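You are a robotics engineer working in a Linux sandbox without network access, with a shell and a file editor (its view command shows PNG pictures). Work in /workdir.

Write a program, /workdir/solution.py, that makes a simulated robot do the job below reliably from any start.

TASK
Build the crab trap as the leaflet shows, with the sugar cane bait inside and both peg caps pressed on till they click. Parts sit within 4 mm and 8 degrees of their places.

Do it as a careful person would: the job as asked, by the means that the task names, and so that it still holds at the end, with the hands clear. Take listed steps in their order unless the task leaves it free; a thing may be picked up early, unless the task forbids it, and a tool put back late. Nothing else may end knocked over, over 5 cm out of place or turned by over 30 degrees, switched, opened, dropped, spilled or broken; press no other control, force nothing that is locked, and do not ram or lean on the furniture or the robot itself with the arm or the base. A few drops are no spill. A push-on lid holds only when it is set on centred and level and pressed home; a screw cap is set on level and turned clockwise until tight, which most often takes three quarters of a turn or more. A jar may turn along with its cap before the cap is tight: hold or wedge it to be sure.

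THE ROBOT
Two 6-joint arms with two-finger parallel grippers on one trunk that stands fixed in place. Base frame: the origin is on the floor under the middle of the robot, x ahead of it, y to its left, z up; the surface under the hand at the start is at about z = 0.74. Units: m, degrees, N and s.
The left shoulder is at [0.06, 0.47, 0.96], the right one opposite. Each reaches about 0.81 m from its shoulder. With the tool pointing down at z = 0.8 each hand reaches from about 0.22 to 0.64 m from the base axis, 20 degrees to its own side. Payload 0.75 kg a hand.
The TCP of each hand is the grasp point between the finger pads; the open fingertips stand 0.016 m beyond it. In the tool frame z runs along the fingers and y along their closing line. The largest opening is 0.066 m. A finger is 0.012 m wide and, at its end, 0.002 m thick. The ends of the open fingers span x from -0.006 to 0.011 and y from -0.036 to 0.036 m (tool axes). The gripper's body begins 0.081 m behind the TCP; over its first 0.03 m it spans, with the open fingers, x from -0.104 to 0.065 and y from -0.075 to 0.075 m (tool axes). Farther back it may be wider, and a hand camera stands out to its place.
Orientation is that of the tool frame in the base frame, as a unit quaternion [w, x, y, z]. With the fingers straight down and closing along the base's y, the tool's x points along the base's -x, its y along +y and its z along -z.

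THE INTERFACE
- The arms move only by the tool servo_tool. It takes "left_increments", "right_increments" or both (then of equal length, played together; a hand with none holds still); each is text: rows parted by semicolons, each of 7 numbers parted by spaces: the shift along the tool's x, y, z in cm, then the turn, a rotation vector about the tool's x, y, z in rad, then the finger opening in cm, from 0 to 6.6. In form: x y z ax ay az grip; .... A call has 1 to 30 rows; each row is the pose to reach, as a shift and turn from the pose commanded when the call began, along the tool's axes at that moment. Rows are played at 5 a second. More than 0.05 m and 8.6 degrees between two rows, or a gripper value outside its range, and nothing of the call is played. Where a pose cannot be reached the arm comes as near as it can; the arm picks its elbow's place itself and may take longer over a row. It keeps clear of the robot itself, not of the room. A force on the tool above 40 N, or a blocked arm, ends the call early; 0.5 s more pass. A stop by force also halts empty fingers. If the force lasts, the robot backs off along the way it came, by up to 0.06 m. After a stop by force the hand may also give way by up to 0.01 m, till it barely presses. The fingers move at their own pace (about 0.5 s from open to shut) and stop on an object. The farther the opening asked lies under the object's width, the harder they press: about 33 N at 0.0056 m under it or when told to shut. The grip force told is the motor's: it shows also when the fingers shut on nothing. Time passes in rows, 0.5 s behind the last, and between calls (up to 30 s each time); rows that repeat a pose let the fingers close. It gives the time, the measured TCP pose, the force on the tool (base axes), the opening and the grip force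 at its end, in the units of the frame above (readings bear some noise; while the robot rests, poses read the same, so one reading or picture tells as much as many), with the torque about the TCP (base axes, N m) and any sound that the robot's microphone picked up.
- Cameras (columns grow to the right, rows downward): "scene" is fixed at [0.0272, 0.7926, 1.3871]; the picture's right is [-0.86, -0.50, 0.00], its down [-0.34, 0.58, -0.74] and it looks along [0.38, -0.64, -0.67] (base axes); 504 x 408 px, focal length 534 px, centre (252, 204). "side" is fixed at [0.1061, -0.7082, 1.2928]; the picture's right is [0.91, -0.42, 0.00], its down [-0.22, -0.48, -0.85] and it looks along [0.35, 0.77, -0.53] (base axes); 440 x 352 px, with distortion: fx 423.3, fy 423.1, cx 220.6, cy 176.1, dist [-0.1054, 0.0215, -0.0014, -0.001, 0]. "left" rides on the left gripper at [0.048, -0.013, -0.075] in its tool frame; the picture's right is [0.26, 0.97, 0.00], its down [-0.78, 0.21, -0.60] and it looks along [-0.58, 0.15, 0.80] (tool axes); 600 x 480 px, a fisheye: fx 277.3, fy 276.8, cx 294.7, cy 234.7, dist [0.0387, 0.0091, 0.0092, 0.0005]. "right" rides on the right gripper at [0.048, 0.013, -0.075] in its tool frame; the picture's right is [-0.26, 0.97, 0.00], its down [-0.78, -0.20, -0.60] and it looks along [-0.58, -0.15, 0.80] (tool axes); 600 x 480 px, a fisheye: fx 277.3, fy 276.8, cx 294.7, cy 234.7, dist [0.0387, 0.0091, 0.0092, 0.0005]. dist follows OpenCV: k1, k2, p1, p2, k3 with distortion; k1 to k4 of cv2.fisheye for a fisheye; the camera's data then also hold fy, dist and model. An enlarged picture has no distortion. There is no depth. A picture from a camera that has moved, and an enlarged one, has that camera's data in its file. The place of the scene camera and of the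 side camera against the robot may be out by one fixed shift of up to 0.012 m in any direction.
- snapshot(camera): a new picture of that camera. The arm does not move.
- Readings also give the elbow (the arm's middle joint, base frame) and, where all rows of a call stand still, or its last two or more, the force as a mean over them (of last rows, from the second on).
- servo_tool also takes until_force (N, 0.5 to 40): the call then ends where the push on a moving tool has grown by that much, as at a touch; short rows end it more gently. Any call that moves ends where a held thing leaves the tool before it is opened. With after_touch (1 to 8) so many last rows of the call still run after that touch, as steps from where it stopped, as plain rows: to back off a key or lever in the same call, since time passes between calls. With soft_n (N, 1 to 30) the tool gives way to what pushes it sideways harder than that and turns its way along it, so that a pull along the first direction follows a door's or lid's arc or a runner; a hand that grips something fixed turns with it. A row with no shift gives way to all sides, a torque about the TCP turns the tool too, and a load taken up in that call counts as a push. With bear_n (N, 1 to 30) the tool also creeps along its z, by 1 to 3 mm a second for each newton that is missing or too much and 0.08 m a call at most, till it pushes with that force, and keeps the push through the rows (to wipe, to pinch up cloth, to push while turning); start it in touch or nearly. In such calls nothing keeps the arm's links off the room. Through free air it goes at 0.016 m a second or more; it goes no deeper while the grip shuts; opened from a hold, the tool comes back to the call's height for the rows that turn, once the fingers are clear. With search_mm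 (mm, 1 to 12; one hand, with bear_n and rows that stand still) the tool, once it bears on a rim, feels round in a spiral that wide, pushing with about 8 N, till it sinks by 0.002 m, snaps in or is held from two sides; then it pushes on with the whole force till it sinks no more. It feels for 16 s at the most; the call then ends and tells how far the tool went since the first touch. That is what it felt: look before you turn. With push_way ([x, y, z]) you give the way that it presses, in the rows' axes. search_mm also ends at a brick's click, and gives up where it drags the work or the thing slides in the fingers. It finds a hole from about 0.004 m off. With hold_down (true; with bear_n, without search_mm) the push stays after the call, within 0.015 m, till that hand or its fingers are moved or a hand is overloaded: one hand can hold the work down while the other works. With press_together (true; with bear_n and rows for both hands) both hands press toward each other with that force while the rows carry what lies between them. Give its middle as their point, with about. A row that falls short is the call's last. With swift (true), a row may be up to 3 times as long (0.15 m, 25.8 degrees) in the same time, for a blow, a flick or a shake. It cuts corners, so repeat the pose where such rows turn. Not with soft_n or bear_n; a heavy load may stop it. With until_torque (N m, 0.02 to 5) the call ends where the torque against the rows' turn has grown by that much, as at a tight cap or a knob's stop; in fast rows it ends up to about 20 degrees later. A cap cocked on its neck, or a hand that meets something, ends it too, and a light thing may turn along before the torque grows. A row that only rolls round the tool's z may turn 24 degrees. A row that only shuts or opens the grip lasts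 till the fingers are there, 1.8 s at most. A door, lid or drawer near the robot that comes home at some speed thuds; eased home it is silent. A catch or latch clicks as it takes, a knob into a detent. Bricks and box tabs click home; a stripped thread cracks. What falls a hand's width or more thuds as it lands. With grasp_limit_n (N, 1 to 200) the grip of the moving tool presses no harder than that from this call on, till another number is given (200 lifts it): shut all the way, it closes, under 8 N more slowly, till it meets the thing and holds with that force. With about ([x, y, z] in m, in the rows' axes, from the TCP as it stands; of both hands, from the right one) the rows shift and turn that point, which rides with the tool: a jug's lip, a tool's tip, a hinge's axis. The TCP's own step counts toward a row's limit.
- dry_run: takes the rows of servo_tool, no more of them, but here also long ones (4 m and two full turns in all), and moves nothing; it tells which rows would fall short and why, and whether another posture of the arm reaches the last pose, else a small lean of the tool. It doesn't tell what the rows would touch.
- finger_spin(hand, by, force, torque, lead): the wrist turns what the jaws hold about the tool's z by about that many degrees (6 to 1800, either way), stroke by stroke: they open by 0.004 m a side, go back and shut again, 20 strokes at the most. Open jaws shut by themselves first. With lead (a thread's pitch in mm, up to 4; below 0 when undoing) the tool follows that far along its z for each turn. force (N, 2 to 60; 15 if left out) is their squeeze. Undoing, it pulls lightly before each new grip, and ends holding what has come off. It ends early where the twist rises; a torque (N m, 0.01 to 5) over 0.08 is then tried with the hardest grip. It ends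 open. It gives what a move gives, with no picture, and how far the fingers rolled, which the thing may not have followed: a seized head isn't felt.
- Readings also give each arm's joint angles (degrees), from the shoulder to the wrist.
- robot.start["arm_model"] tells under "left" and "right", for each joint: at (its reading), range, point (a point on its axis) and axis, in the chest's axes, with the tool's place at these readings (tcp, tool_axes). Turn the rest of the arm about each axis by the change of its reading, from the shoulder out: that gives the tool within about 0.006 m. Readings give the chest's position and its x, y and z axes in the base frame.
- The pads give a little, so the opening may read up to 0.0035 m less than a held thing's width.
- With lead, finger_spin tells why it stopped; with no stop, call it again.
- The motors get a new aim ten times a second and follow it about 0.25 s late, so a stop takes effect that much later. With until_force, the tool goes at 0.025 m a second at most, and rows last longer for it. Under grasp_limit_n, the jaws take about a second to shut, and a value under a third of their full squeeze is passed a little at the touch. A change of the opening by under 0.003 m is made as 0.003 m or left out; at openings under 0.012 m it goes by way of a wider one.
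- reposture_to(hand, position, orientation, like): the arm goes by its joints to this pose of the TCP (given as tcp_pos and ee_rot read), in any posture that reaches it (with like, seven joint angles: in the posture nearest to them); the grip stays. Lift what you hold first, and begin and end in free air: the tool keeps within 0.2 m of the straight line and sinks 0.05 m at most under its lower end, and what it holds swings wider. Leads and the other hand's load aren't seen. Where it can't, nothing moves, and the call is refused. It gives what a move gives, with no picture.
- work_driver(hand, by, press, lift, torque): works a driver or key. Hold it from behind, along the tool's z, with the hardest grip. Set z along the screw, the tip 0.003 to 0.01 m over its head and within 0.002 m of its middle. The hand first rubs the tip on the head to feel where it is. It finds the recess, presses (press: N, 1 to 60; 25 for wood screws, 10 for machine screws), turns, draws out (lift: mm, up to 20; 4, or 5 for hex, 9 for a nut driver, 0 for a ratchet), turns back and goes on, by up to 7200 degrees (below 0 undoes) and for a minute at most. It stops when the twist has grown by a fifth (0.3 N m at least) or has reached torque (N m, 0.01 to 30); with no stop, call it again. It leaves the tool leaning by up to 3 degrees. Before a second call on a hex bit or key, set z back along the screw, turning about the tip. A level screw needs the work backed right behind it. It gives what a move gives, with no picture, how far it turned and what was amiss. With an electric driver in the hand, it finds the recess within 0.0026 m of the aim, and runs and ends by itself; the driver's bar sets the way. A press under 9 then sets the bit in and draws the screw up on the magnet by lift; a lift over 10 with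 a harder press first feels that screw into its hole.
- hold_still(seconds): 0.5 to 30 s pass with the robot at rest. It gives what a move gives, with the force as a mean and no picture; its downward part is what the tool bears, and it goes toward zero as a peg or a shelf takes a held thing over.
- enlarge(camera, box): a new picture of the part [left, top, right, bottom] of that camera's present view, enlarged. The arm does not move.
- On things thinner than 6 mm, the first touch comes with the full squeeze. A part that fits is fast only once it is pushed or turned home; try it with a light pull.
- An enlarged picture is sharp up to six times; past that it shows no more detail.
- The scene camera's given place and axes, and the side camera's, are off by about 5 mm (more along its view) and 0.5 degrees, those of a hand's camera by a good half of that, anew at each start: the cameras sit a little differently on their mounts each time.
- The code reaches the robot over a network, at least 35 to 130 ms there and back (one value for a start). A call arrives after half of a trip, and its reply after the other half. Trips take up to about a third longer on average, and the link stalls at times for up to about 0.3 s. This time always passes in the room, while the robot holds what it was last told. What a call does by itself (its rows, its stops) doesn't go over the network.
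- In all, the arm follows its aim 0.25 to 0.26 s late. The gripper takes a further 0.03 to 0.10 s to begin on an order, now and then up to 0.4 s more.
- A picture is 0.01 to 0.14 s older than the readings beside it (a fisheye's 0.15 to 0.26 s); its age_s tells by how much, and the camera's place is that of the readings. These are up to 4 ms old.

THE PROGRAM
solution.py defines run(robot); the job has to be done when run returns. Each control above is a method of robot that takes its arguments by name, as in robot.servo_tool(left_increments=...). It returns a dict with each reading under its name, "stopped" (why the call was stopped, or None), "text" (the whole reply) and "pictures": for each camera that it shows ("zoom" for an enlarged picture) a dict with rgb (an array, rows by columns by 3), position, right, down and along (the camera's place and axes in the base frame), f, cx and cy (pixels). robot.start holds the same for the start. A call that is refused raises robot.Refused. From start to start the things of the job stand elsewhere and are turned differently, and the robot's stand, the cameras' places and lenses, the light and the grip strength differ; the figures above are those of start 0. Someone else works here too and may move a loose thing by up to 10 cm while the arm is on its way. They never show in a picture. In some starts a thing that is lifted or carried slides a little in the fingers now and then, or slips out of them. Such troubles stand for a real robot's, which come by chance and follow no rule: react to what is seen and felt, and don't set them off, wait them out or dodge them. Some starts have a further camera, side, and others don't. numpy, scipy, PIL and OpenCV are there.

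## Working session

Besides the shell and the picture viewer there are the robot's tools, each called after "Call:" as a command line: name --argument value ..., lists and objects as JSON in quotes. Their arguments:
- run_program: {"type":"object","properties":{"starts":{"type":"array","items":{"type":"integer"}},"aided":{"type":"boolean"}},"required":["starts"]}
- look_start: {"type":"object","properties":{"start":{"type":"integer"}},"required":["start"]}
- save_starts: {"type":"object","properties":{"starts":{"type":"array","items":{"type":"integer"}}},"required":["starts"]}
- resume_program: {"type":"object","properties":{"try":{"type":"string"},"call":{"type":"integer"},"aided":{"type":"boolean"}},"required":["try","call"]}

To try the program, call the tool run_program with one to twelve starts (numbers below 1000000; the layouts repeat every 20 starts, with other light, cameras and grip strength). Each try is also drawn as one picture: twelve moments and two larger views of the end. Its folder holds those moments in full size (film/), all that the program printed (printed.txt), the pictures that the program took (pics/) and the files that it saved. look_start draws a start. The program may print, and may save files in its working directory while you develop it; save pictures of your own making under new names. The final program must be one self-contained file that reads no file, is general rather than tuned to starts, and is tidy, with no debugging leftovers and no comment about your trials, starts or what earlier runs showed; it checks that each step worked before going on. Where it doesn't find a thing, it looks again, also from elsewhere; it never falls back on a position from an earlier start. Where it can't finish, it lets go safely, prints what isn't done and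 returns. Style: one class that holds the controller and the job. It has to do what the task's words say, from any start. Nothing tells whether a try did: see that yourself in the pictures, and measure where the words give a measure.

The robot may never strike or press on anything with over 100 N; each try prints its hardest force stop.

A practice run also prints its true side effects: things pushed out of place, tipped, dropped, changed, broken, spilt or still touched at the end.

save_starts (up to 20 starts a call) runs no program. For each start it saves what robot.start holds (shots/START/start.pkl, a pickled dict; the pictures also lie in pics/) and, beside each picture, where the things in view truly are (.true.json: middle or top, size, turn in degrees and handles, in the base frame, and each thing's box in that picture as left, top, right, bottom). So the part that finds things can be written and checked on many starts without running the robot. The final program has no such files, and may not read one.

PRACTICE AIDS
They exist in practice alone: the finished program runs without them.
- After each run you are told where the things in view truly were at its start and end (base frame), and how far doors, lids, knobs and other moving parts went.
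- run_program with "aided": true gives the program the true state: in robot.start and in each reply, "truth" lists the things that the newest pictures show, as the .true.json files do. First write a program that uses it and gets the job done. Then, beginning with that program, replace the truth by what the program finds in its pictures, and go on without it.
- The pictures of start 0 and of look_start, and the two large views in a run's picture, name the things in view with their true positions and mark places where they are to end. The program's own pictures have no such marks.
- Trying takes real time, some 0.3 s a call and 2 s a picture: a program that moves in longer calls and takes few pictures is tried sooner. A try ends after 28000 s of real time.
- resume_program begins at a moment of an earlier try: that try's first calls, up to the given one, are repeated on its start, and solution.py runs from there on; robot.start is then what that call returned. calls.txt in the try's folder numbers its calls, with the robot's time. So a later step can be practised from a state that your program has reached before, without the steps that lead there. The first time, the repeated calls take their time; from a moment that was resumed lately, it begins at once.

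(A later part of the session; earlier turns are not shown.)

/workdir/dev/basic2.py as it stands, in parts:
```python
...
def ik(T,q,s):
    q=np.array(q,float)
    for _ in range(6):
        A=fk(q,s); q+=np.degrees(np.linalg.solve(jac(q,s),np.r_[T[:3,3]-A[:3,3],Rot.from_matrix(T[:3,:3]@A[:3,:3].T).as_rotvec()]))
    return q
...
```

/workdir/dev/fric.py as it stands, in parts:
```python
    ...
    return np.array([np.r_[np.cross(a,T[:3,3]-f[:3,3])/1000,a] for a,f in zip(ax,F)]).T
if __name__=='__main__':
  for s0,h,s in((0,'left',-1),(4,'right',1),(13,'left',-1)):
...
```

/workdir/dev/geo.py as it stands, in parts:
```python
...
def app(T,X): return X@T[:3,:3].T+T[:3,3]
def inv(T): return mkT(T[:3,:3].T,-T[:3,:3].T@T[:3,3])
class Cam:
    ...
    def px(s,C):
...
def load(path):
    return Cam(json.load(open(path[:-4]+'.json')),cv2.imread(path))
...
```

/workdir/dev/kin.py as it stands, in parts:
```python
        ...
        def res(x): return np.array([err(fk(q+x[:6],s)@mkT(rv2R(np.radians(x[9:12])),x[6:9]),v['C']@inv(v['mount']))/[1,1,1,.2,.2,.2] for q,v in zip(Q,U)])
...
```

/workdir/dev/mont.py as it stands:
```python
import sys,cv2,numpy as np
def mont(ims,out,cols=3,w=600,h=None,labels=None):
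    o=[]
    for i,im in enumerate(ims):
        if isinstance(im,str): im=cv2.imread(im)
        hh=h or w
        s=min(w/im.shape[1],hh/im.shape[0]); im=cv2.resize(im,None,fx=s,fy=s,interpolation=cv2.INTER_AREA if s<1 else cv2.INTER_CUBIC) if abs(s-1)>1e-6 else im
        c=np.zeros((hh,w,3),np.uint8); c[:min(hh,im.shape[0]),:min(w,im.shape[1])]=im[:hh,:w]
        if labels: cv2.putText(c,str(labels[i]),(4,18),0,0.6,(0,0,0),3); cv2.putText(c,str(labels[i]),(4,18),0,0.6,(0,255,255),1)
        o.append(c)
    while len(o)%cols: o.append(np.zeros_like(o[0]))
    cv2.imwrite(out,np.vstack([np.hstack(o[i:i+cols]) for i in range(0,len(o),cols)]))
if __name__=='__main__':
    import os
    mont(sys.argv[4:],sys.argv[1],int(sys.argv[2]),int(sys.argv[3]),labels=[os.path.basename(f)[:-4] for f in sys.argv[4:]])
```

View /workdir/pics/m.png

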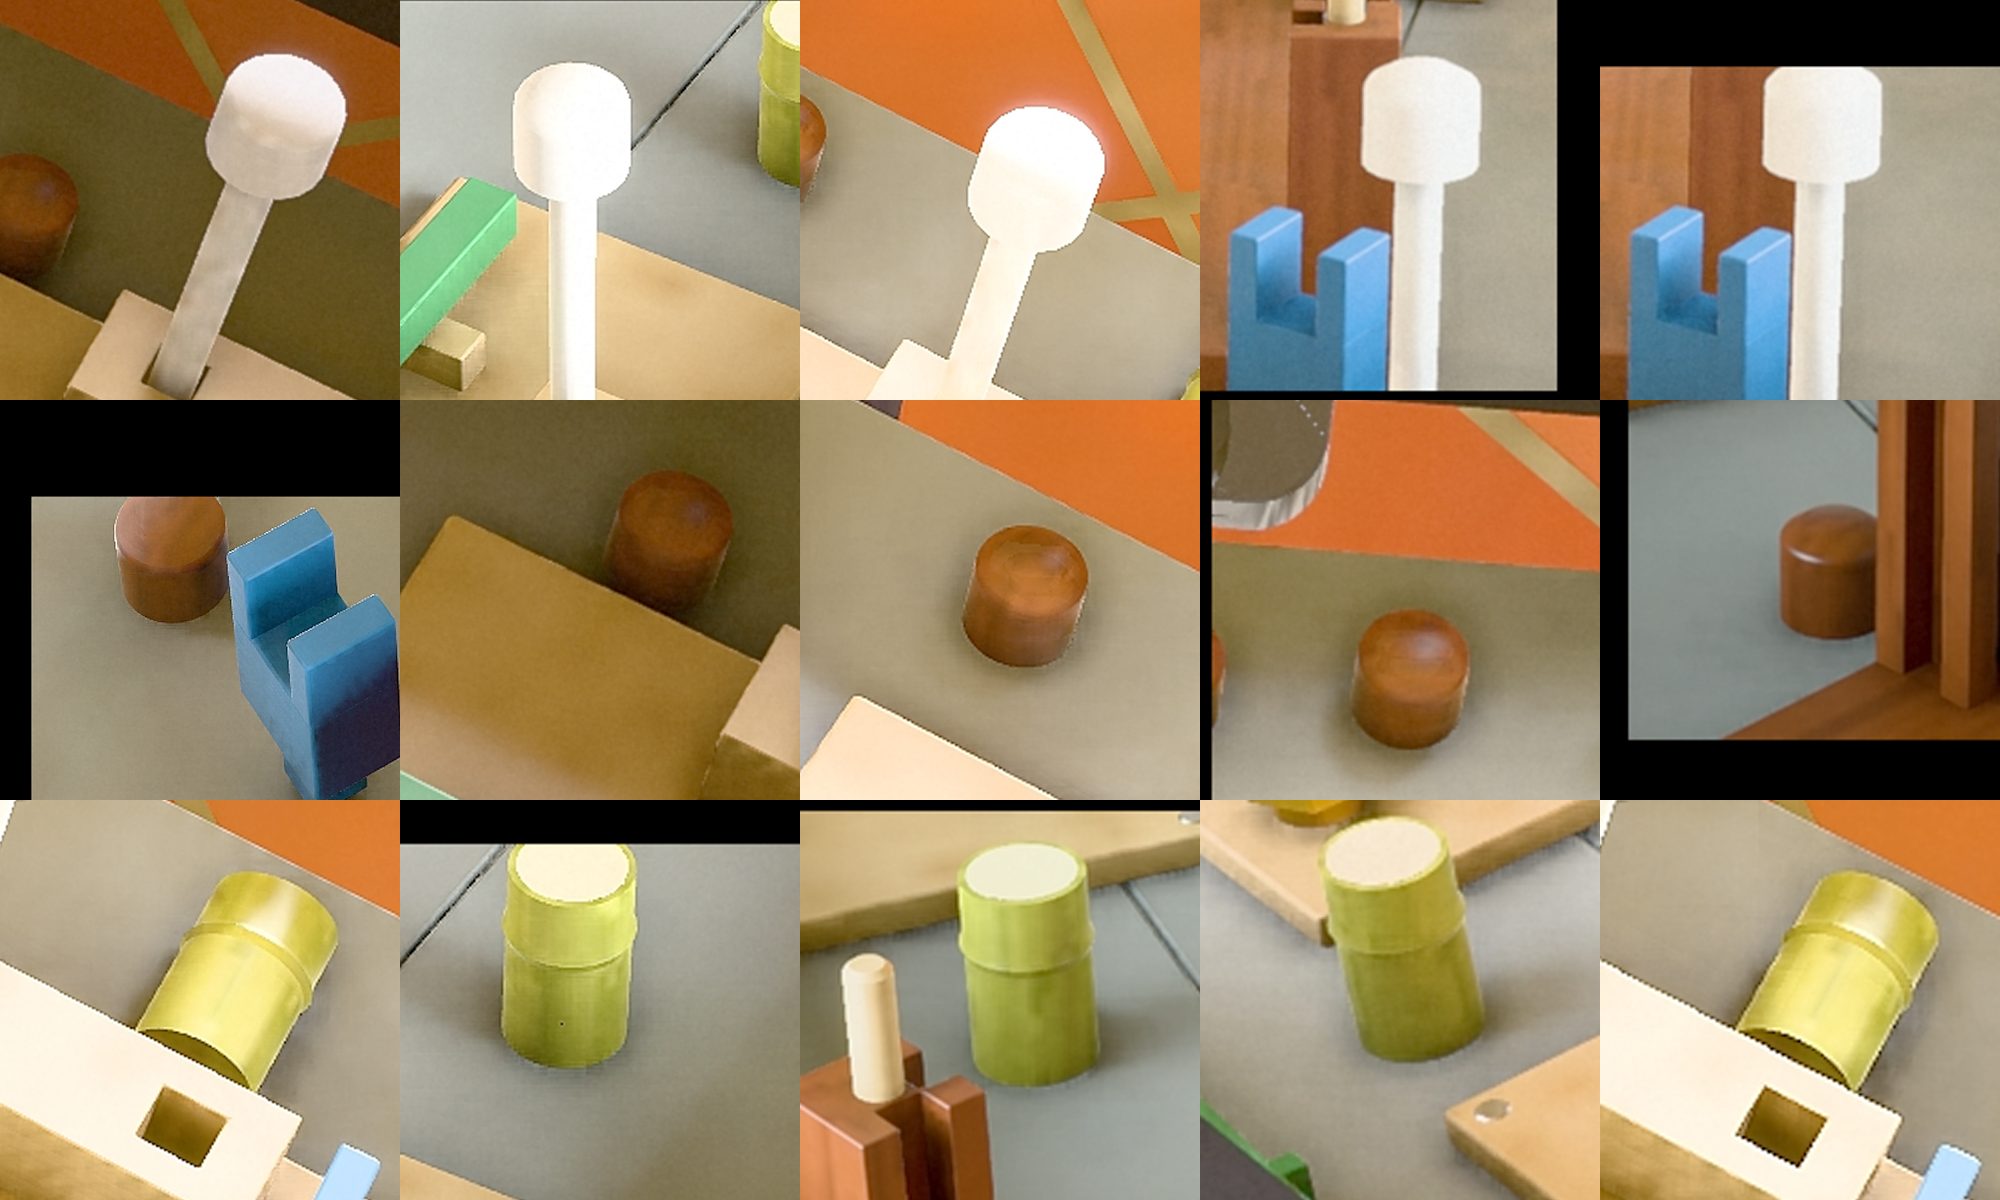

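```bash
cd /workdir; python3 - <<'E'
import sys,glob,json,pickle; sys.path.insert(0,'dev')
from geo import *
from mont import mont
import parts
def seg(im,c,a,b,col):
    P=np.linspace(a,b,30)/1000; X=app(inv(c.T),P); uv=c.px(X[X[:,2]>.05])
    if len(uv)>1: cv2.polylines(im,[(uv*2+.5).clip(-1e4,1e4).astype(np.int32)],False,col,1,cv2.LINE_AA)
ims=[]
for s,n,dx,dy in((0,'side',0,0),(5,'side',0,-50),(1,'side',0,0),(3,'side',-50,50)):
    c=load(f'shots/{s}/pics/000_{n}.png'); im=cv2.resize((255*(c.bgr/255.)**.7).astype(np.uint8),None,fx=2,fy=2,interpolation=cv2.INTER_CUBIC)
    for x in(160,180):seg(im,c,(x,-600,833),(x,600,833),(255,255,0))
    for y in(-167-210,-167+210): seg(im,c,(575+dx,y+dy,1005),(767+dx,y+dy,740),(0,0,255)); seg(im,c,(575+dx,y+dy,1005),(575+dx,y+dy,740),(255,0,255))
    for y in(257-210,257+210): seg(im,c,(765+dx,y+dy,1005),(573+dx,y+dy,740),(0,0,255))
    for x in(575,625): seg(im,c,(x+dx,-377+dy,740),(x+dx,43+dy,740),(255,0,0))
    seg(im,c,(230+dx,520+dy,740),(600+dx,520+dy,740),(0,255,0)); seg(im,c,(230+dx,-600+dy,740),(230+dx,600+dy,740),(0,255,0))
    ims.append(im)
mont(ims,'pics/m.png',2,880,704)
E
```

```text
(no output)
```

View /workdir/pics/m.png

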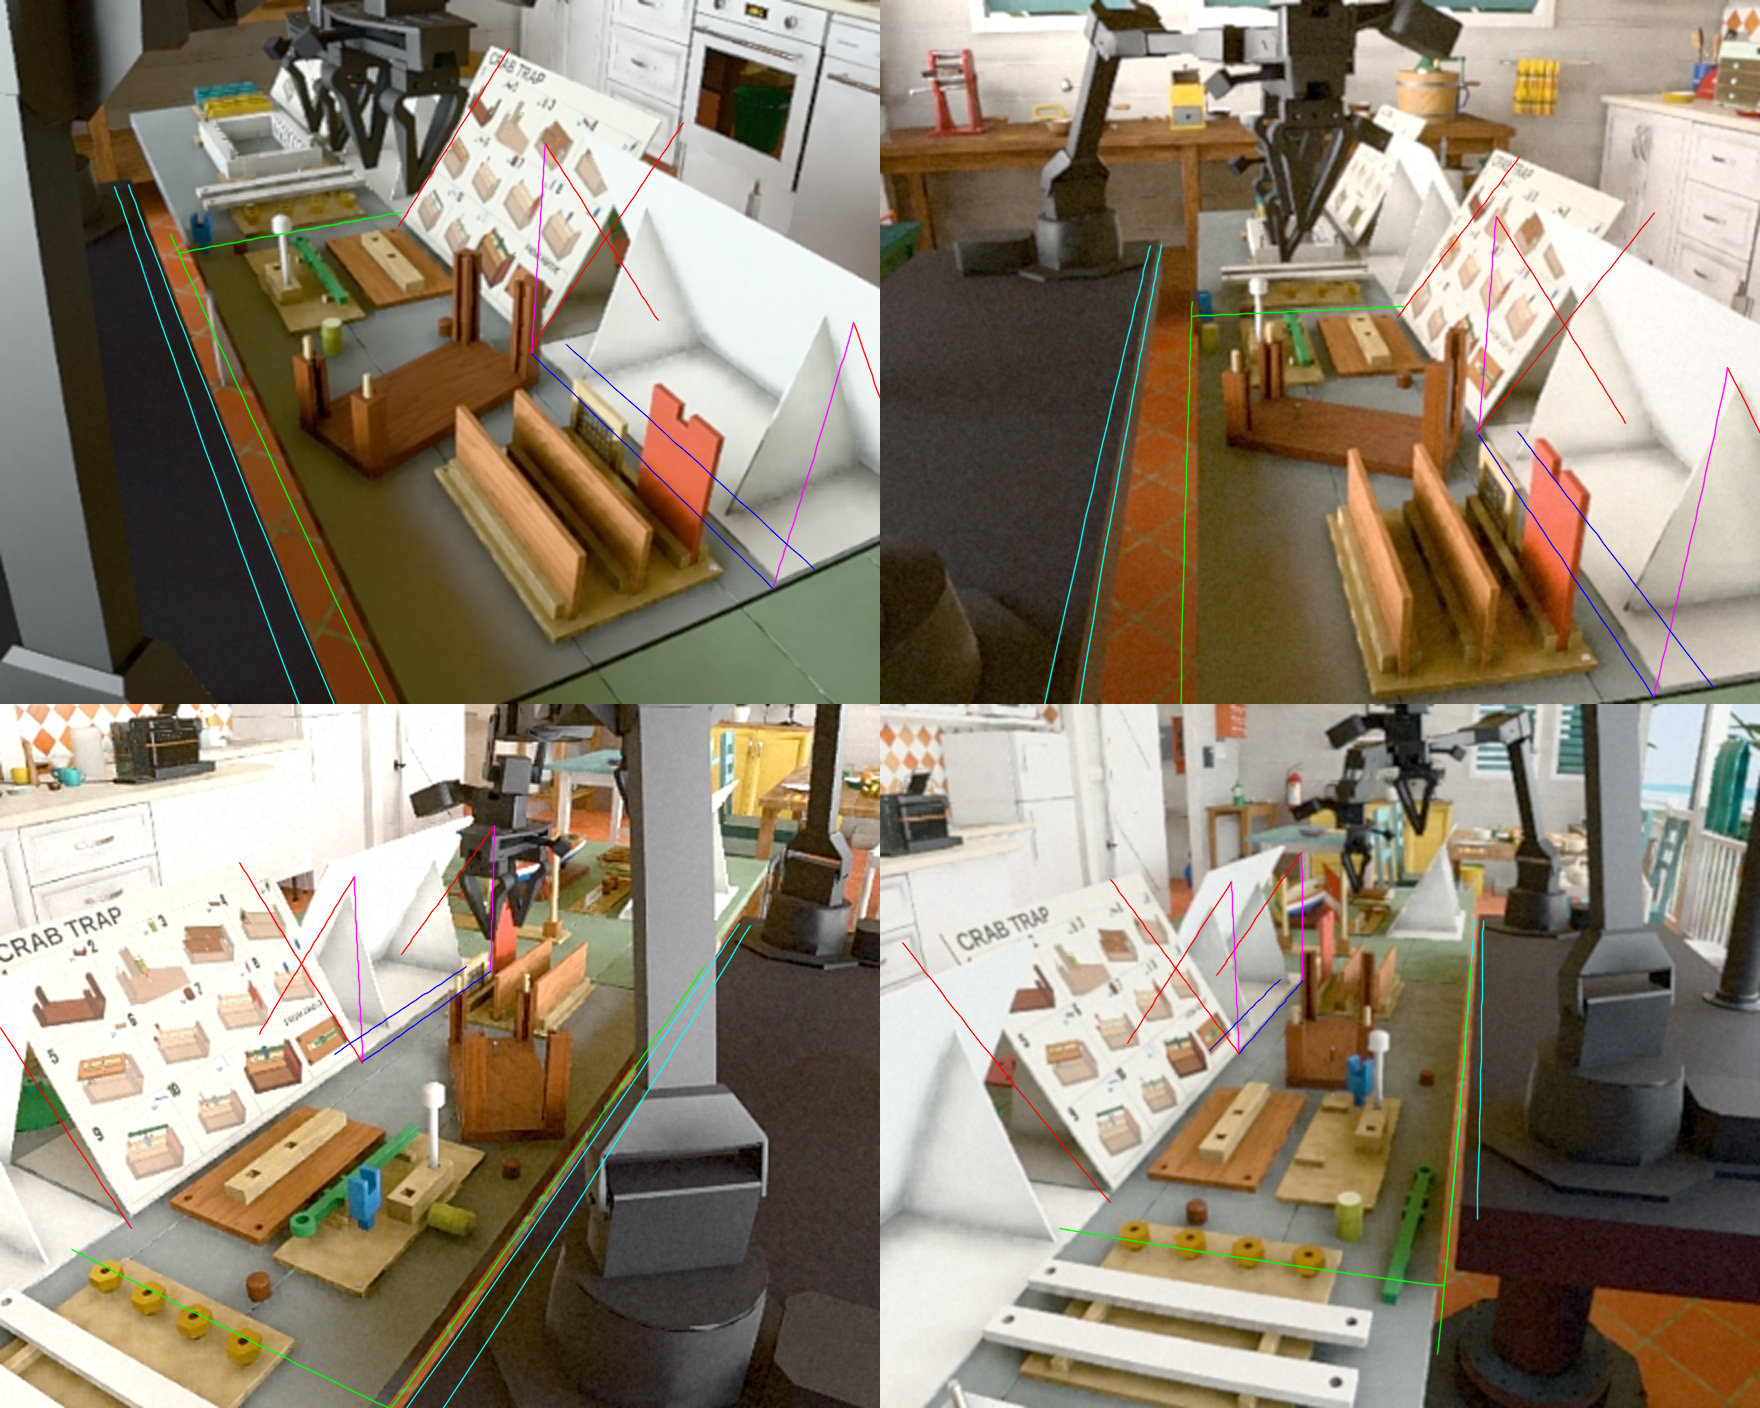

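```bash
mkdir -p /workdir/src; cd /workdir; cat > src/a_head.py <<'E'
"""Builds the crab trap with two arms, guided by the hand cameras.

Lengths are in mm and angles in degrees unless said otherwise. Poses are 4x4
matrices. Every thing has a measured shape whose edges are fitted to the
pictures; one Kalman filter holds the things' poses together with the errors of
the arms' joints and camera mounts.
"""
import itertools
from types import SimpleNamespace

import cv2
import numpy as np
from scipy.spatial.transform import Rotation

HANDS = ("left", "right")
TABLE = 740.0
DOWN = np.diag([-1.0, 1.0, -1.0, 1.0])


def shift(x=0.0, y=0.0, z=0.0):
    """Pure translation."""
    pose = np.eye(4)
    pose[:3, 3] = x, y, z
    return pose


def turn(axis, angle):
    """Rotation about the x, y or z axis; an array of angles gives an array of poses."""
    angle = np.radians(angle)
    i, j = {"x": (1, 2), "y": (2, 0), "z": (0, 1)}[axis]
    pose = np.tile(np.eye(4), np.shape(angle) + (1, 1))
    pose[..., i, i] = pose[..., j, j] = np.cos(angle)
    pose[..., j, i] = np.sin(angle)
    pose[..., i, j] = -np.sin(angle)
    return pose


def inverse(pose):
    return np.linalg.inv(pose)


def apply(pose, points):
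    """Points carried by a pose, or by each of an array of poses."""
    points = np.asarray(points, float)
    if points.ndim == 1:
        return pose[..., :3, :3] @ points + pose[..., :3, 3]
    return points @ np.swapaxes(pose[..., :3, :3], -1, -2) + pose[..., None, :3, 3]


def twisted(pose, twist):
    """The pose shifted by twist[:3] and turned about its origin by twist[3:] (rad)."""
    result = pose.copy()
    result[:3, :3] = Rotation.from_rotvec(twist[3:]).as_matrix() @ pose[:3, :3]
    result[:3, 3] += twist[:3]
    return result


def difference(goal, pose):
    """The twist that takes pose to goal."""
    rotation = Rotation.from_matrix(goal[:3, :3] @ pose[:3, :3].T)
    return np.r_[goal[:3, 3] - pose[:3, 3], rotation.as_rotvec()]


def heading(pose):
    return np.degrees(np.arctan2(pose[1, 0], pose[0, 0]))


def length(vectors):
    return np.linalg.norm(vectors, axis=-1)


def unit(vectors):
    return vectors / (length(vectors)[..., None] + 1e-12)


def both_sides(boxes):
    """The boxes and their mirror images in y."""
    return [box for x0, x1, y0, y1, z0, z1 in boxes
            for box in ((x0, x1, y0, y1, z0, z1), (x0, x1, -y1, -y0, z0, z1))]


def holed_bar(x0, x1, half_width, z0, z1, holes):
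    """Boxes of a bar along x with square holes, each given as (x, half its width)."""
    boxes = []
    for x, half in holes:
        boxes.append((x0, x - half, -half_width, half_width, z0, z1))
        boxes += both_sides([(x - half, x + half, half, half_width, z0, z1)])
        x0 = x + half
    return boxes + [(x0, x1, -half_width, half_width, z0, z1)]


def grooved_posts(end, top):
    """Boxes of the frame's two posts at its +x or -x end."""
    plan = ((107.7, 124.4, 42.6, 59.2), (100.5, 107.7, 51.9, 59.2),
            (117.1, 124.4, 35.4, 42.6), (100.5, 107.7, 35.4, 42.6))
    return both_sides([(*sorted((end * x0, end * x1)), y0, y1, 15, top)
                       for x0, x1, y0, y1 in plan])


# Shapes stand on z = 0. Boxes are (x0, x1, y0, y1, z0, z1), turned pieces are
# (x, y, profile of (radius, z)) and rings, the sharp round edges, (x, y, radius, z).
PEGS = ((-112.4, 47.2), (-112.4, -47.2))
SHAPES = {
    "frame": dict(
        paint="dark wood",
        boxes=[(-125, 125, -60, 60, 0, 15)] + grooved_posts(1, 132) + grooved_posts(-1, 91.2),
        turned=[(x, y, ((4, 91.2), (4, 112.8))) for x, y in PEGS]
        + [(-64, 0, ((2.3, 15), (2.3, 35)))],
        rings=[(x, y, r, z) for x, y in PEGS for r, z in ((4, 91.2), (3.2, 114))]),
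    "bait": dict(
        paint="cane", turned=[(0, 0, ((12, 0), (12, 40)))],
        rings=[(0, 0, 12, 0), (0, 0, 12, 40)]),
    "board": dict(paint="wood", boxes=[(-106.5, 106.5, -4, 4, 0, 75)]),
    "grille": dict(
        paint="pale wood",
        boxes=[(-30.7, 30.7, -4, 4, 0, 12.5), (-30.7, 30.7, -4, 4, 62.5, 75),
               (-41.5, -30.7, -4, 4, 0, 75), (30.7, 41.5, -4, 4, 0, 75)]),
    "roof": dict(
        paint="wood",
        boxes=[(-111.5, 111.5, -60, 60, 0, 9.6)]
        + holed_bar(-76.5, 98.6, 14, 9.6, 26, ((-48.5, 6.4), (13.5, 5.9))),
        rings=[(-99, y, 4.7, 9.6) for _, y in PEGS]),
    "cap": dict(
        paint="dark wood", turned=[(0, 0, ((10.4, 0), (10.4, 16.5), (7.5, 18.8), (0.5, 20)))],
        rings=[(0, 0, 10.4, 0)]),
    "door": dict(
        paint="red",
        boxes=[(-41.5, 41.5, -4, 4, 0, 126), (-41.5, -7.3, -4, 4, 126, 140),
               (7.3, 41.5, -4, 4, 126, 140)]),
    "rest": dict(
        paint="blue",
        boxes=[(-5.4, 5.4, -5.4, 5.4, 0, 20), (-8.8, 8.8, -14, 14, 20, 45.3)]
        + both_sides([(-8.8, 8.8, 7.1, 14, 45.3, 63)])),
    "lever": dict(
        paint="green",
        boxes=[(-84, 104.5, -6, 6, 0, 12), (-47.3, -41.9, -11, 11, 0, 12),
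               (-20.1, -14.7, -11, 11, 0, 12)],
        turned=[(-93, 0, ((11.4, 0), (11.4, 12)))],
        rings=[(-93, 0, 11.4, 0), (-93, 0, 11.4, 12), (-93, 0, 6.2, 12)]),
    "stick": dict(
        paint="white",
        turned=[(0, 0, ((4.6, 0), (4.6, 100))), (0, 0, ((11.1, 100), (11.1, 115.5), (8, 119)))],
        rings=[(0, 0, 4.6, 0), (0, 0, 11.1, 100), (0, 0, 8, 119)]),
    "tray": dict(
        paint="pale wood",
        boxes=[(-168, 82, -22, 78, 0, 8), (22, 32, 41, 73, 8, 18), (-108, -98, 41, 73, 8, 18)]
        + holed_bar(-68, 17, 14, 8, 32, ((-51.4, 6.2), (0, 5.3)))),
    "rack": dict(
        paint="pale wood",
        boxes=[(-115, 115, -85, 85, 0, 8), (-100, 100, 4.6, 14.7, 8, 25.5),
               (-100, 100, -14.7, -4.6, 8, 25.5)]
        + both_sides([(-100, 100, 47.3, 57.4, 8, 25.5), (-100, 100, 66.6, 76.7, 8, 25.5)])),
}
ROUND = ("bait", "cap", "stick")
PLATES = ("board", "grille", "door")

# The leaflet's steps: the part, its possible seats in the frame, and the height
# above the seat at which it first meets what takes it.
STEPS = (
    ("bait", [shift(-64, 0, 15)], 26),
    ("board", [shift(0, y, 15) for _, y in PEGS], 117),
    ("board", [shift(0, y, 15) for _, y in PEGS], 117),
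    ("grille", [shift(-112.4, 0, 15) @ turn("z", 90)], 76),
    ("roof", [shift(-13.4, 0, 91.2)], 23),
    ("cap", [shift(x, y, 100.8) for x, y in PEGS], 13),
    ("cap", [shift(x, y, 100.8) for x, y in PEGS], 13),
    ("door", [shift(112.4, 0, 15) @ turn("z", 90)], 117),
    ("rest", [shift(0, 0, 97.2)], 20),
    ("lever", [shift(31, 0, 142.5)], 18),
    ("stick", [shift(-62, 0, 55)], 100),
)

# The hand as balls (x, y, z, radius) in tool axes; a finger's y counts from its pad.
FINGER_BALLS = np.array([
    (0.5, 2, 13, 3), (6, 2, 13, 3), (-2, 5, 2, 5), (7, 5, 2, 5), (-4, 9, -12, 8), (7, 9, -12, 8),
    (-9, 13, -30, 10), (9, 13, -30, 10), (-17, 16, -50, 11), (0, 16, -50, 11), (17, 16, -50, 11),
    (-12, 16, -68, 10), (10, 16, -68, 10)])
BODY_BALLS = np.array(
    [(x, y, -88, 16) for x in (-18, 10) for y in (-62, -31, 0, 31, 62)]
    + [(x, y, z, r) for x, z, r in ((55, -84, 13), (-94, -116, 20), (-72, -124, 20))
       for y in (-11, 11)]
    + [(35, 0, -90, 12), (-8, 0, -125, 36), (-5, 0, -165, 34), (0, 0, -200, 36)])

JOINT_RANGE = np.array([(-175, 175), (-104, 70), (2, 178), (-175, 175), (-105, 126), (-175, 175)])
SHOULDERS = {"left": np.array([60.0, 470.0, 960.0]), "right": np.array([60.0, -470.0, 960.0])}
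UPPER_ARM, FOREARM, WRIST_TO_TCP = (60.0, 0.0, 300.0), 300.0, 199.7


def joint_frames(hand, q):
    """Frames of the six joints and of the tool for joint angles q[..., 6]."""
    q = np.moveaxis(np.asarray(q, float), -1, 0)
    links = (shift(*SHOULDERS[hand]), shift(), shift(*UPPER_ARM), shift(z=FOREARM), shift(), shift())
    frames = [np.eye(4)]
    for link, axis, angle in zip(links, "zyyzyz", q):
        frames.append(frames[-1] @ link @ turn(axis, angle))
    return frames[1:] + [frames[-1] @ shift(z=WRIST_TO_TCP)]


def tool_pose(hand, q):
    return joint_frames(hand, q)[-1]


def joint_angles(hand, pose):
    """Elbow-up joint angles for tool poses, NaN where there are none."""
    x, y, z = np.moveaxis(apply(pose, (0, 0, -WRIST_TO_TCP)) - SHOULDERS[hand], -1, 0)
    upper, crank = np.hypot(UPPER_ARM[0], UPPER_ARM[2]), np.arctan2(UPPER_ARM[0], UPPER_ARM[2])
    cosine = (x * x + y * y + z * z - upper ** 2 - FOREARM ** 2) / (2 * upper * FOREARM)
    bend = np.arccos(np.where(abs(cosine) < 1, cosine, np.nan))
    lean = np.arctan2(np.hypot(x, y), z) - np.arctan2(FOREARM * np.sin(bend),
                                                      upper + FOREARM * np.cos(bend))
    waist, shoulder, elbow = np.degrees([np.arctan2(y, x), lean - crank, bend + crank])
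    wrist = np.swapaxes(turn("z", waist) @ turn("y", shoulder + elbow), -1, -2) @ pose
    roll, pitch, spin = np.degrees([np.arctan2(wrist[..., 1, 2], wrist[..., 0, 2]),
                                    np.arccos(np.clip(wrist[..., 2, 2], -1, 1)),
                                    np.arctan2(wrist[..., 2, 1], -wrist[..., 2, 0])])
    return np.stack([waist, shoulder, elbow, roll, pitch, spin], -1)


def reachable(q):
    """Whether joint angles keep clear of the limits, a straight elbow and a straight wrist."""
    inside = ((q > JOINT_RANGE[:, 0] + 8) & (q < JOINT_RANGE[:, 1] - 8)).all(-1)
    return inside & (q[..., 2] > 27) & (q[..., 4] > 15) & (abs(q[..., 3]) < 80)

E
cat > dev/truth.py <<'E'
import json,glob,sys,numpy as np
sys.path.insert(0,'/workdir/src')
from a_head import *
KIND={'trap frame':'frame','trap roof':'roof','lever rest':'rest','trap lever':'lever','trigger stick':'stick','drop door':'door','wire grille':'grille','side board':'board','peg cap':'cap','sugar cane bait':'bait'}
def tpose(t):
    k=KIND[t['name']]; return shift(t['centre'][0]*1000,t['centre'][1]*1000,t['foot_top_z'][0]*1000)@turn('z',t['yaw']+(90 if k in('door','grille') else 0))
def layout(s):
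    d={}
    for f in glob.glob(f'/workdir/shots/{s%20}/pics/*.true.json'):
        j=json.load(open(f)); j=j if isinstance(j,list) else j['things']
        for t in j: d[(t['name'],tuple(t['centre']))]=t
    L=[(KIND[t['name']],tpose(t),t) for t in d.values() if t['name'] in KIND]
    st=[T for k,T,t in L if k=='stick'][0]
    L+=[('tray',shift(st[0,3],st[1,3],740)@turn('z',-90),None),('rack',shift(st[0,3]+120,st[1,3]-512,740)@turn('z',-90),None)]
    return L
E
python3 - <<'E'
import sys; sys.path.insert(0,'/workdir/dev')
from truth import *
q=np.array([-53.8,26.2,57.7,-.1,97.5,-53.4]); T=tool_pose('left',q); print(T.round(2),joint_angles('left',T))
for s in range(20):
    L=layout(s); print(s,len(L),[(k,t['tilt'],t['foot_top_z'],t['size']) for k,T,t in L if t and (t['tilt'] or (k in('cap','bait','rest','lever','roof') and t['foot_top_z'][0]>.7405 and not(k=='lever' and t['foot_top_z'][0]==.758)))])
E
```

```text
[[-1.00000e+00  1.00000e-02 -2.00000e-02  3.43040e+02]
 [ 1.00000e-02  1.00000e+00  2.00000e-02  8.26900e+01]
 [ 2.00000e-02  2.00000e-02 -1.00000e+00  1.03493e+03]
 [ 0.00000e+00  0.00000e+00  0.00000e+00  1.00000e+00]] [-53.8  26.2  57.7  -0.1  97.5 -53.4]
0 14 []
1 14 [('bait', 87, [0.734, 0.77], [0.026, 0.026, 0.04]), ('rest', 0, [0.748, 0.811], [0.018, 0.028, 0.063])]
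2 14 [('rest', 0, [0.748, 0.811], [0.018, 0.028, 0.063])]
3 14 [('rest', 0, [0.748, 0.811], [0.018, 0.028, 0.063])]
4 14 []
5 14 []
6 14 []
7 14 []
8 14 [('cap', 87, [0.736, 0.764], [0.021, 0.021, 0.02])]
9 14 []
10 14 []
11 14 []
12 14 [('rest', 0, [0.748, 0.811], [0.018, 0.028, 0.063]), ('cap', 0, [0.748, 0.768], [0.021, 0.021, 0.02])]
13 14 []
14 14 []
15 14 []
16 14 []
17 14 [('rest', 0, [0.748, 0.811], [0.018, 0.028, 0.063]), ('cap', 0, [0.748, 0.768], [0.021, 0.021, 0.02])]
18 14 [('rest', 0, [0.748, 0.811], [0.018, 0.028, 0.063])]
19 14 []
```

```bash
cd /workdir; cat > dev/reach.py <<'E'
import sys; sys.path.insert(0,'/workdir/dev')
from truth import *
def boxes(kind,T):
    s=SHAPES[kind]; B=list(s.get('boxes',[]))
    for x,y,p in s.get('turned',[]): r=max(a for a,b in p); B.append((x-r,x+r,y-r,y+r,p[0][1],p[-1][1]))
    B=np.array(B,float); return [(inverse(T),(B[:,0::2]+B[:,1::2])/2,(B[:,1::2]-B[:,0::2])/2)]
def slab(a,b,y0,y1):
    d=np.subtract(b,a); T=shift(a[0],0,a[1])@turn('y',-np.degrees(np.arctan2(d[1],d[0]))); L=np.hypot(*d)
    return (inverse(T),np.array([[L/2,(y0+y1)/2,0]]),np.array([[L/2,(y1-y0)/2,3]]))
def keepout(dx,dy):
    return [slab((573+dx,740),(765+dx,1005),47+dy,467+dy),slab((575+dx,1005),(767+dx,740),-377+dy,43+dy),slab((590+dx,740),(625+dx,935),-330+dy,dy),slab((575+dx,1005),(767+dx,740),471+dy,900),slab((590+dx,740),(625+dx,935),510+dy,900),
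      (np.eye(4),np.array([[0,0,420],[0,0,0]]),np.array([[172,900,413],[2000,2000,740]]))]
def balls(w,fing=True):
    F=FINGER_BALLS+[0,w/2,0,0]; return np.vstack([F,F*[1,-1,1,1],BODY_BALLS]) if fing else BODY_BALLS
def gap(Ts,B,obs):
    P=apply(Ts,B[:,:3]); best=np.full(P.shape[:-2],1e3)
    for Ti,c,h in obs:
        d=abs(apply(Ti,P)[...,None,:]-c)-h; d=length(np.maximum(d,0))+np.minimum(d.max(-1),0)
        best=np.minimum(best,(d.min(-1)-B[:,3]).min(-1))
    return best
G0=dict(board=([-70,-50,-25,0,25,50,70],61,8),grille=([-18,0,18],67,8),door=([-18,0,18],114,8),roof=([0],19,28),lever=([8,25],7,12),rest=([0],48,28),bait=([0],30,24),cap=([0],11,21),stick=([0],108,22))
def grasps(kind):
    us,z,w=G0[kind]; out=[];c=[]
    for u in us:
        for a in(range(0,360,15) if kind in ROUND else (0,180)):
            for t in range(-45,46,5 if kind not in ROUND else 15):
                out.append(shift(u,0,z)@turn('z',a)@DOWN@turn('y',t)@shift(-3,0,-8)); c.append((u,a,t))
    return np.array(out),np.array(c),w
def ok(h,T): return reachable(joint_angles(h,T))
def options(L):
    st=[T for k,T,t in L if k=='stick'][0]; ko=keepout(st[0,3]-330,st[1,3]-277); left=[(k,T) for k,T,t in L if k!='frame']; built=boxes('frame',shift()); res=[]
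    for i,(kind,seats,lead) in enumerate(STEPS):
        j=[n for n,(k,T) in enumerate(left) if k==kind][0]; T=left.pop(j)[1]; G,c,w=grasps(kind); seat=seats[i%len(seats)]
        obs=ko+[b for k,U in left for b in boxes(k,U)]
        free=(gap(T@G,balls(w+16),obs)>2)&(gap(G,BODY_BALLS,boxes(kind,shift()))>4)&(gap(shift(z=22)@T@G,balls(w),obs)>2)
        O={}
        for h in HANDS:
            p=free&ok(h,T@G)&ok(h,shift(z=30)@T@G)
            if kind in ROUND: p=np.isin(c[:,2],c[p,2]); Q=seat@G[p]; cc=c[p]
            else:
                V=[seat]+([seat@turn('z',180)] if kind not in('roof','lever') else []); Q=np.concatenate([v@G[p] for v in V]); cc=np.concatenate([c[p]]*len(V))
            k=gap(Q,balls(w+8),built)>2 if len(Q) else np.zeros(0,bool); O[h]=(Q[k],cc[k])
        res.append((kind,lead,O)); built+=boxes(kind,seat)
    return res,ko
def cost(res,F):
    out=[]
    for kind,lead,O in res:
        best=np.full(len(F),99.)
        for h,(Q,c) in O.items():
            if len(Q):
                T=F[:,None]@Q; k=ok(h,T)&ok(h,shift(z=lead+20)@T); best=np.minimum(best,np.where(k,abs(c[:,2]),99).min(1))
        out.append(best)
    return np.array(out).T
if __name__=='__main__':
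  for s in range(20):
    L=layout(s); res,ko=options(L); F0=[T for k,T,t in L if k=='frame'][0]; st=[T for k,T,t in L if k=='stick'][0]; dx,dy=st[0,3]-330,st[1,3]-277
    print(s,(dx,dy),'as is',cost(res,F0[None])[0].astype(int),'minpick',[min([abs(c[:,2]).min() if len(c) else 99 for Q,c in O.values()]) for k,l,O in res][1:8:2])
    H=np.array([(x,y,a) for x in np.arange(290,520,15)+dx for y in np.arange(-240,200,15)+dy for a in range(0,360,15)]); F=turn('z',H[:,2]); F[:,:3,3]=np.c_[H[:,:2],0*H[:,0]+740]
    rim=np.array([(x,y,12,0) for x in np.linspace(-125,125,11) for y in(-60,0,60)]); P=apply(F,rim[:,:3])
    k=(gap(F,rim,[b for k,T,t in L if k in('tray','rack','roof') for b in boxes(k,T)])>8)&(P[...,0].min(1)>225+dx-15)&(P[...,0].max(1)<567+dx); H=H[k]; F=F[k]
    C=cost(res,F); i=np.argmin(C.max(1)+C.sum(1)*.1); print('    best single',H[i],C[i].astype(int),'n feasible',(C.max(1)<99).sum(),len(C), '| plates',C[:,1:4].max(1).min(),'| rest',C[:,4:].max(1).min(),flush=True)
E
python3 dev/reach.py 2>&1 | sed 's/np.float64//g; s/np.int64//g'
```

```text
0 ((0.0), (0.0)) as is [ 0  0  0  0  0 15  0 99 15 25 30] minpick [(0), (0), (0), (35)]
    best single [350.   0.   0.] [ 0  0  0  0  0  0  0 35  0  5  0] n feasible 117 1030 | plates 0.0 | rest 35.0
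1 ((0.0), (0.0)) as is [ 0 45  0  0  0 15 15 35  0  5 15] minpick [(0), (0), (0), (35)]
    best single [350.   0.   0.] [ 0  0  0  0  0  0  0 35  0  5  0] n feasible 117 1030 | plates 0.0 | rest 35.0
2 ((100.0), (0.0)) as is [15 99 99 99 40  0 30 35 45 99 45] minpick [(0), 99, (0), (35)]
    best single [390.   0. 270.] [ 0  0  0 99  0  0  0 35  0 20  0] n feasible 0 1086 | plates 99.0 | rest 35.0
3 ((-50.0), (50.0)) as is [ 0  0 35 99  0  0  0 35  5 99  0] minpick [(0), (0), (0), (35)]
    best single [240. -85. 270.] [ 0  0  0  0  0  0  0 35  5 99  0] n feasible 0 1030 | plates 0.0 | rest 99.0
4 ((-50.0), (50.0)) as is [ 0 20 35 99  0  0  0 35 10  5  0] minpick [(0), (0), (0), (35)]
    best single [240. -55. 270.] [ 0  0  0  0  0  0  0 35 10  5  0] n feasible 151 1030 | plates 0.0 | rest 35.0
5 ((0.0), (-50.0)) as is [ 0  0 99  0  0  0  0 35 10 20 15] minpick [(0), (0), (0), (35)]
    best single [350.  -5.   0.] [ 0  0  0  0  0  0  0 35  0  5  0] n feasible 263 1030 | plates 0.0 | rest 35.0
6 ((50.0), (100.0)) as is [ 0 25 99 99  0  0  0 99  0  5  0] minpick [(0), 99, (0), (35)]
    best single [340.  -5. 270.] [ 0  0  0 99  0  0  0 35  0  5  0] n feasible 0 1126 | plates 99.0 | rest 35.0
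7 ((0.0), (-50.0)) as is [ 0  0 10 99  5  0  0 35 10 20 15] minpick [(0), (0), (0), (35)]
    best single [350.  -5.   0.] [ 0  0  0  0  0  0  0 35  0  5  0] n feasible 200 1112 | plates 0.0 | rest 35.0
8 ((50.0), (100.0)) as is [ 0 25 99 99  0 15 99 99  0  5  0] minpick [(0), 99, (15), (35)]
    best single [340.  -5. 270.] [ 0  0  0 99  0 15 99 35  0  5  0] n feasible 0 1030 | plates 99.0 | rest 99.0
9 ((0.0), (0.0)) as is [ 0 99 99 99  0  0 30 35  5  5 15] minpick [(0), (0), (0), (35)]
    best single [350.   0.   0.] [ 0  0  0  0  0  0  0 35  5  5  0] n feasible 117 1030 | plates 0.0 | rest 35.0
10 ((-50.0), (-100.0)) as is [15  0  0  0 20  0  0 35  0 99 30] minpick [(0), (0), (0), (35)]
    best single [240. -55. 270.] [ 0  0  0  0  0  0  0 35  0  5  0] n feasible 482 908 | plates 0.0 | rest 35.0
11 ((-50.0), (0.0)) as is [ 0  0  0  0  0 15  0 99  0  5  0] minpick [(0), (0), (0), (35)]
    best single [240. -45. 270.] [ 0  0  0  0  0  0  0 35  0  5  0] n feasible 261 1030 | plates 0.0 | rest 35.0
12 ((-50.0), (0.0)) as is [ 0  0 99  0  0  0 15 45  0 99  0] minpick [(0), (0), (0), (35)]
    best single [240. -75. 270.] [ 0  0  0  0  0  0 15 35  0 99  0] n feasible 0 1030 | plates 0.0 | rest 99.0
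13 ((-50.0), (0.0)) as is [ 0  0  0  0  0 15  0 99 99  5 15] minpick [(0), (0), (0), (35)]
    best single [240. -45. 270.] [ 0  0  0  0  0  0  0 35 99  5  0] n feasible 0 1030 | plates 0.0 | rest 99.0
14 ((0.0), (-50.0)) as is [ 0  0 10 99  5  0 15 35 15 25 15] minpick [(0), (0), (0), (35)]
    best single [350.  -5.   0.] [ 0  0  0  0  0  0  0 35  0  5  0] n feasible 273 1108 | plates 0.0 | rest 35.0
15 ((100.0), (100.0)) as is [30 99 99 99  5 30 45 35  5  5 30] minpick [(0), 99, (0), (35)]
    best single [390.  10. 270.] [ 0  0 35 99  0  0  0 35  0 10  0] n feasible 0 980 | plates 99.0 | rest 35.0
16 ((50.0), (-50.0)) as is [ 0  0  0  0 99 99 15 99 99 99 99] minpick [(0), (0), (0), (35)]
    best single [340. -50. 270.] [ 0  0  0 10  0  0 15 35  5 99  0] n feasible 0 1030 | plates 0.0 | rest 99.0
17 ((0.0), (50.0)) as is [ 0  5 99 99  0  0  0 35  0 99  0] minpick [(0), (0), (0), (35)]
    best single [290. -55. 270.] [ 0  0  0  0  0  0  0 35  0 99  0] n feasible 0 1030 | plates 0.0 | rest 99.0
18 ((50.0), (50.0)) as is [ 0 99 99 99 10  0 15 45 20 25 15] minpick [(0), (5), (0), (35)]
    best single [340. -70. 270.] [ 0  0  0  5  5  0  0 35 10 20 15] n feasible 12 1030 | plates 5.0 | rest 35.0
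19 ((-50.0), (50.0)) as is [ 0 25 10  0  0 15  0 99  0  0 15] minpick [(0), (0), (0), (35)]
    best single [300.   5.   0.] [ 0  0  0  0  0  0  0 35  0  0  0] n feasible 167 1014 | plates 0.0 | rest 35.0
```

```bash
cd /workdir; cat dev/showlog.py; python3 - <<'E'
import pickle,sys,numpy as np; sys.path.insert(0,'dev')
from basic2 import *
np.set_printoptions(suppress=True,linewidth=170,precision=2)
L=pickle.load(open('runs/008_start0/log.pkl','rb')); print(len(L)); import collections; print(collections.Counter(l['tag'] for l in L))
print(repr(L[5]['T'][:3,3]*1000),repr(L[5]['q']*1000)); print(L[5]['text'])
p=None
for l in L[:75]:
    qc=ik(l['cmd'],l['q'],-1); qr=ik(l['T'],l['q'],-1)
    if p is not None: print('%-8s'%l['tag'],'dcmd',qc-p[0],'dread',qr-p[1],'lag',qc-qr)
    p=qc,qr
E
```

```text
import sys,glob; sys.path.insert(0,'/workdir/dev')
from basic2 import *
np.set_printoptions(suppress=True,linewidth=200,formatter={'float':lambda x:'%5.2f'%x})
q0,T0,L=pickle.load(open(sys.argv[1],'rb'))
for l in L:
    if l['tag'] in('park','away'): continue
    s=-1 if l['h']=='left' else 1; qc=ik(l['cmd'],q0,s); q=ik(l['T'],q0,s)
    print('%-9s %5.1f c%5.2f'%(l['tag'],l['t'],(qc-q0)[0]),'lag',qc-q,'xyz',np.array2string(l['T'][:3,3]-(T0 if l['tag']=='loop' else l['cmd'])[:3,3],formatter={'float':lambda x:'%4.1f'%x}),np.round(l['F']).astype(int))
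3Traceback (most recent call last):
  File "<stdin>", line 4, in <module>
    self.update(iterable, **kwds)
    ~~~~~~~~~~~^^^^^^^^^^^^^^^^^^
    _count_elements(self, iterable)
    ~~~~~~~~~~~~~~~^^^^^^^^^^^^^^^^
  File "<stdin>", line 4, in <genexpr>
IndexError: only integers, slices (`:`), ellipsis (`...`), numpy.newaxis (`None`) and integer or boolean arrays are valid indices
```

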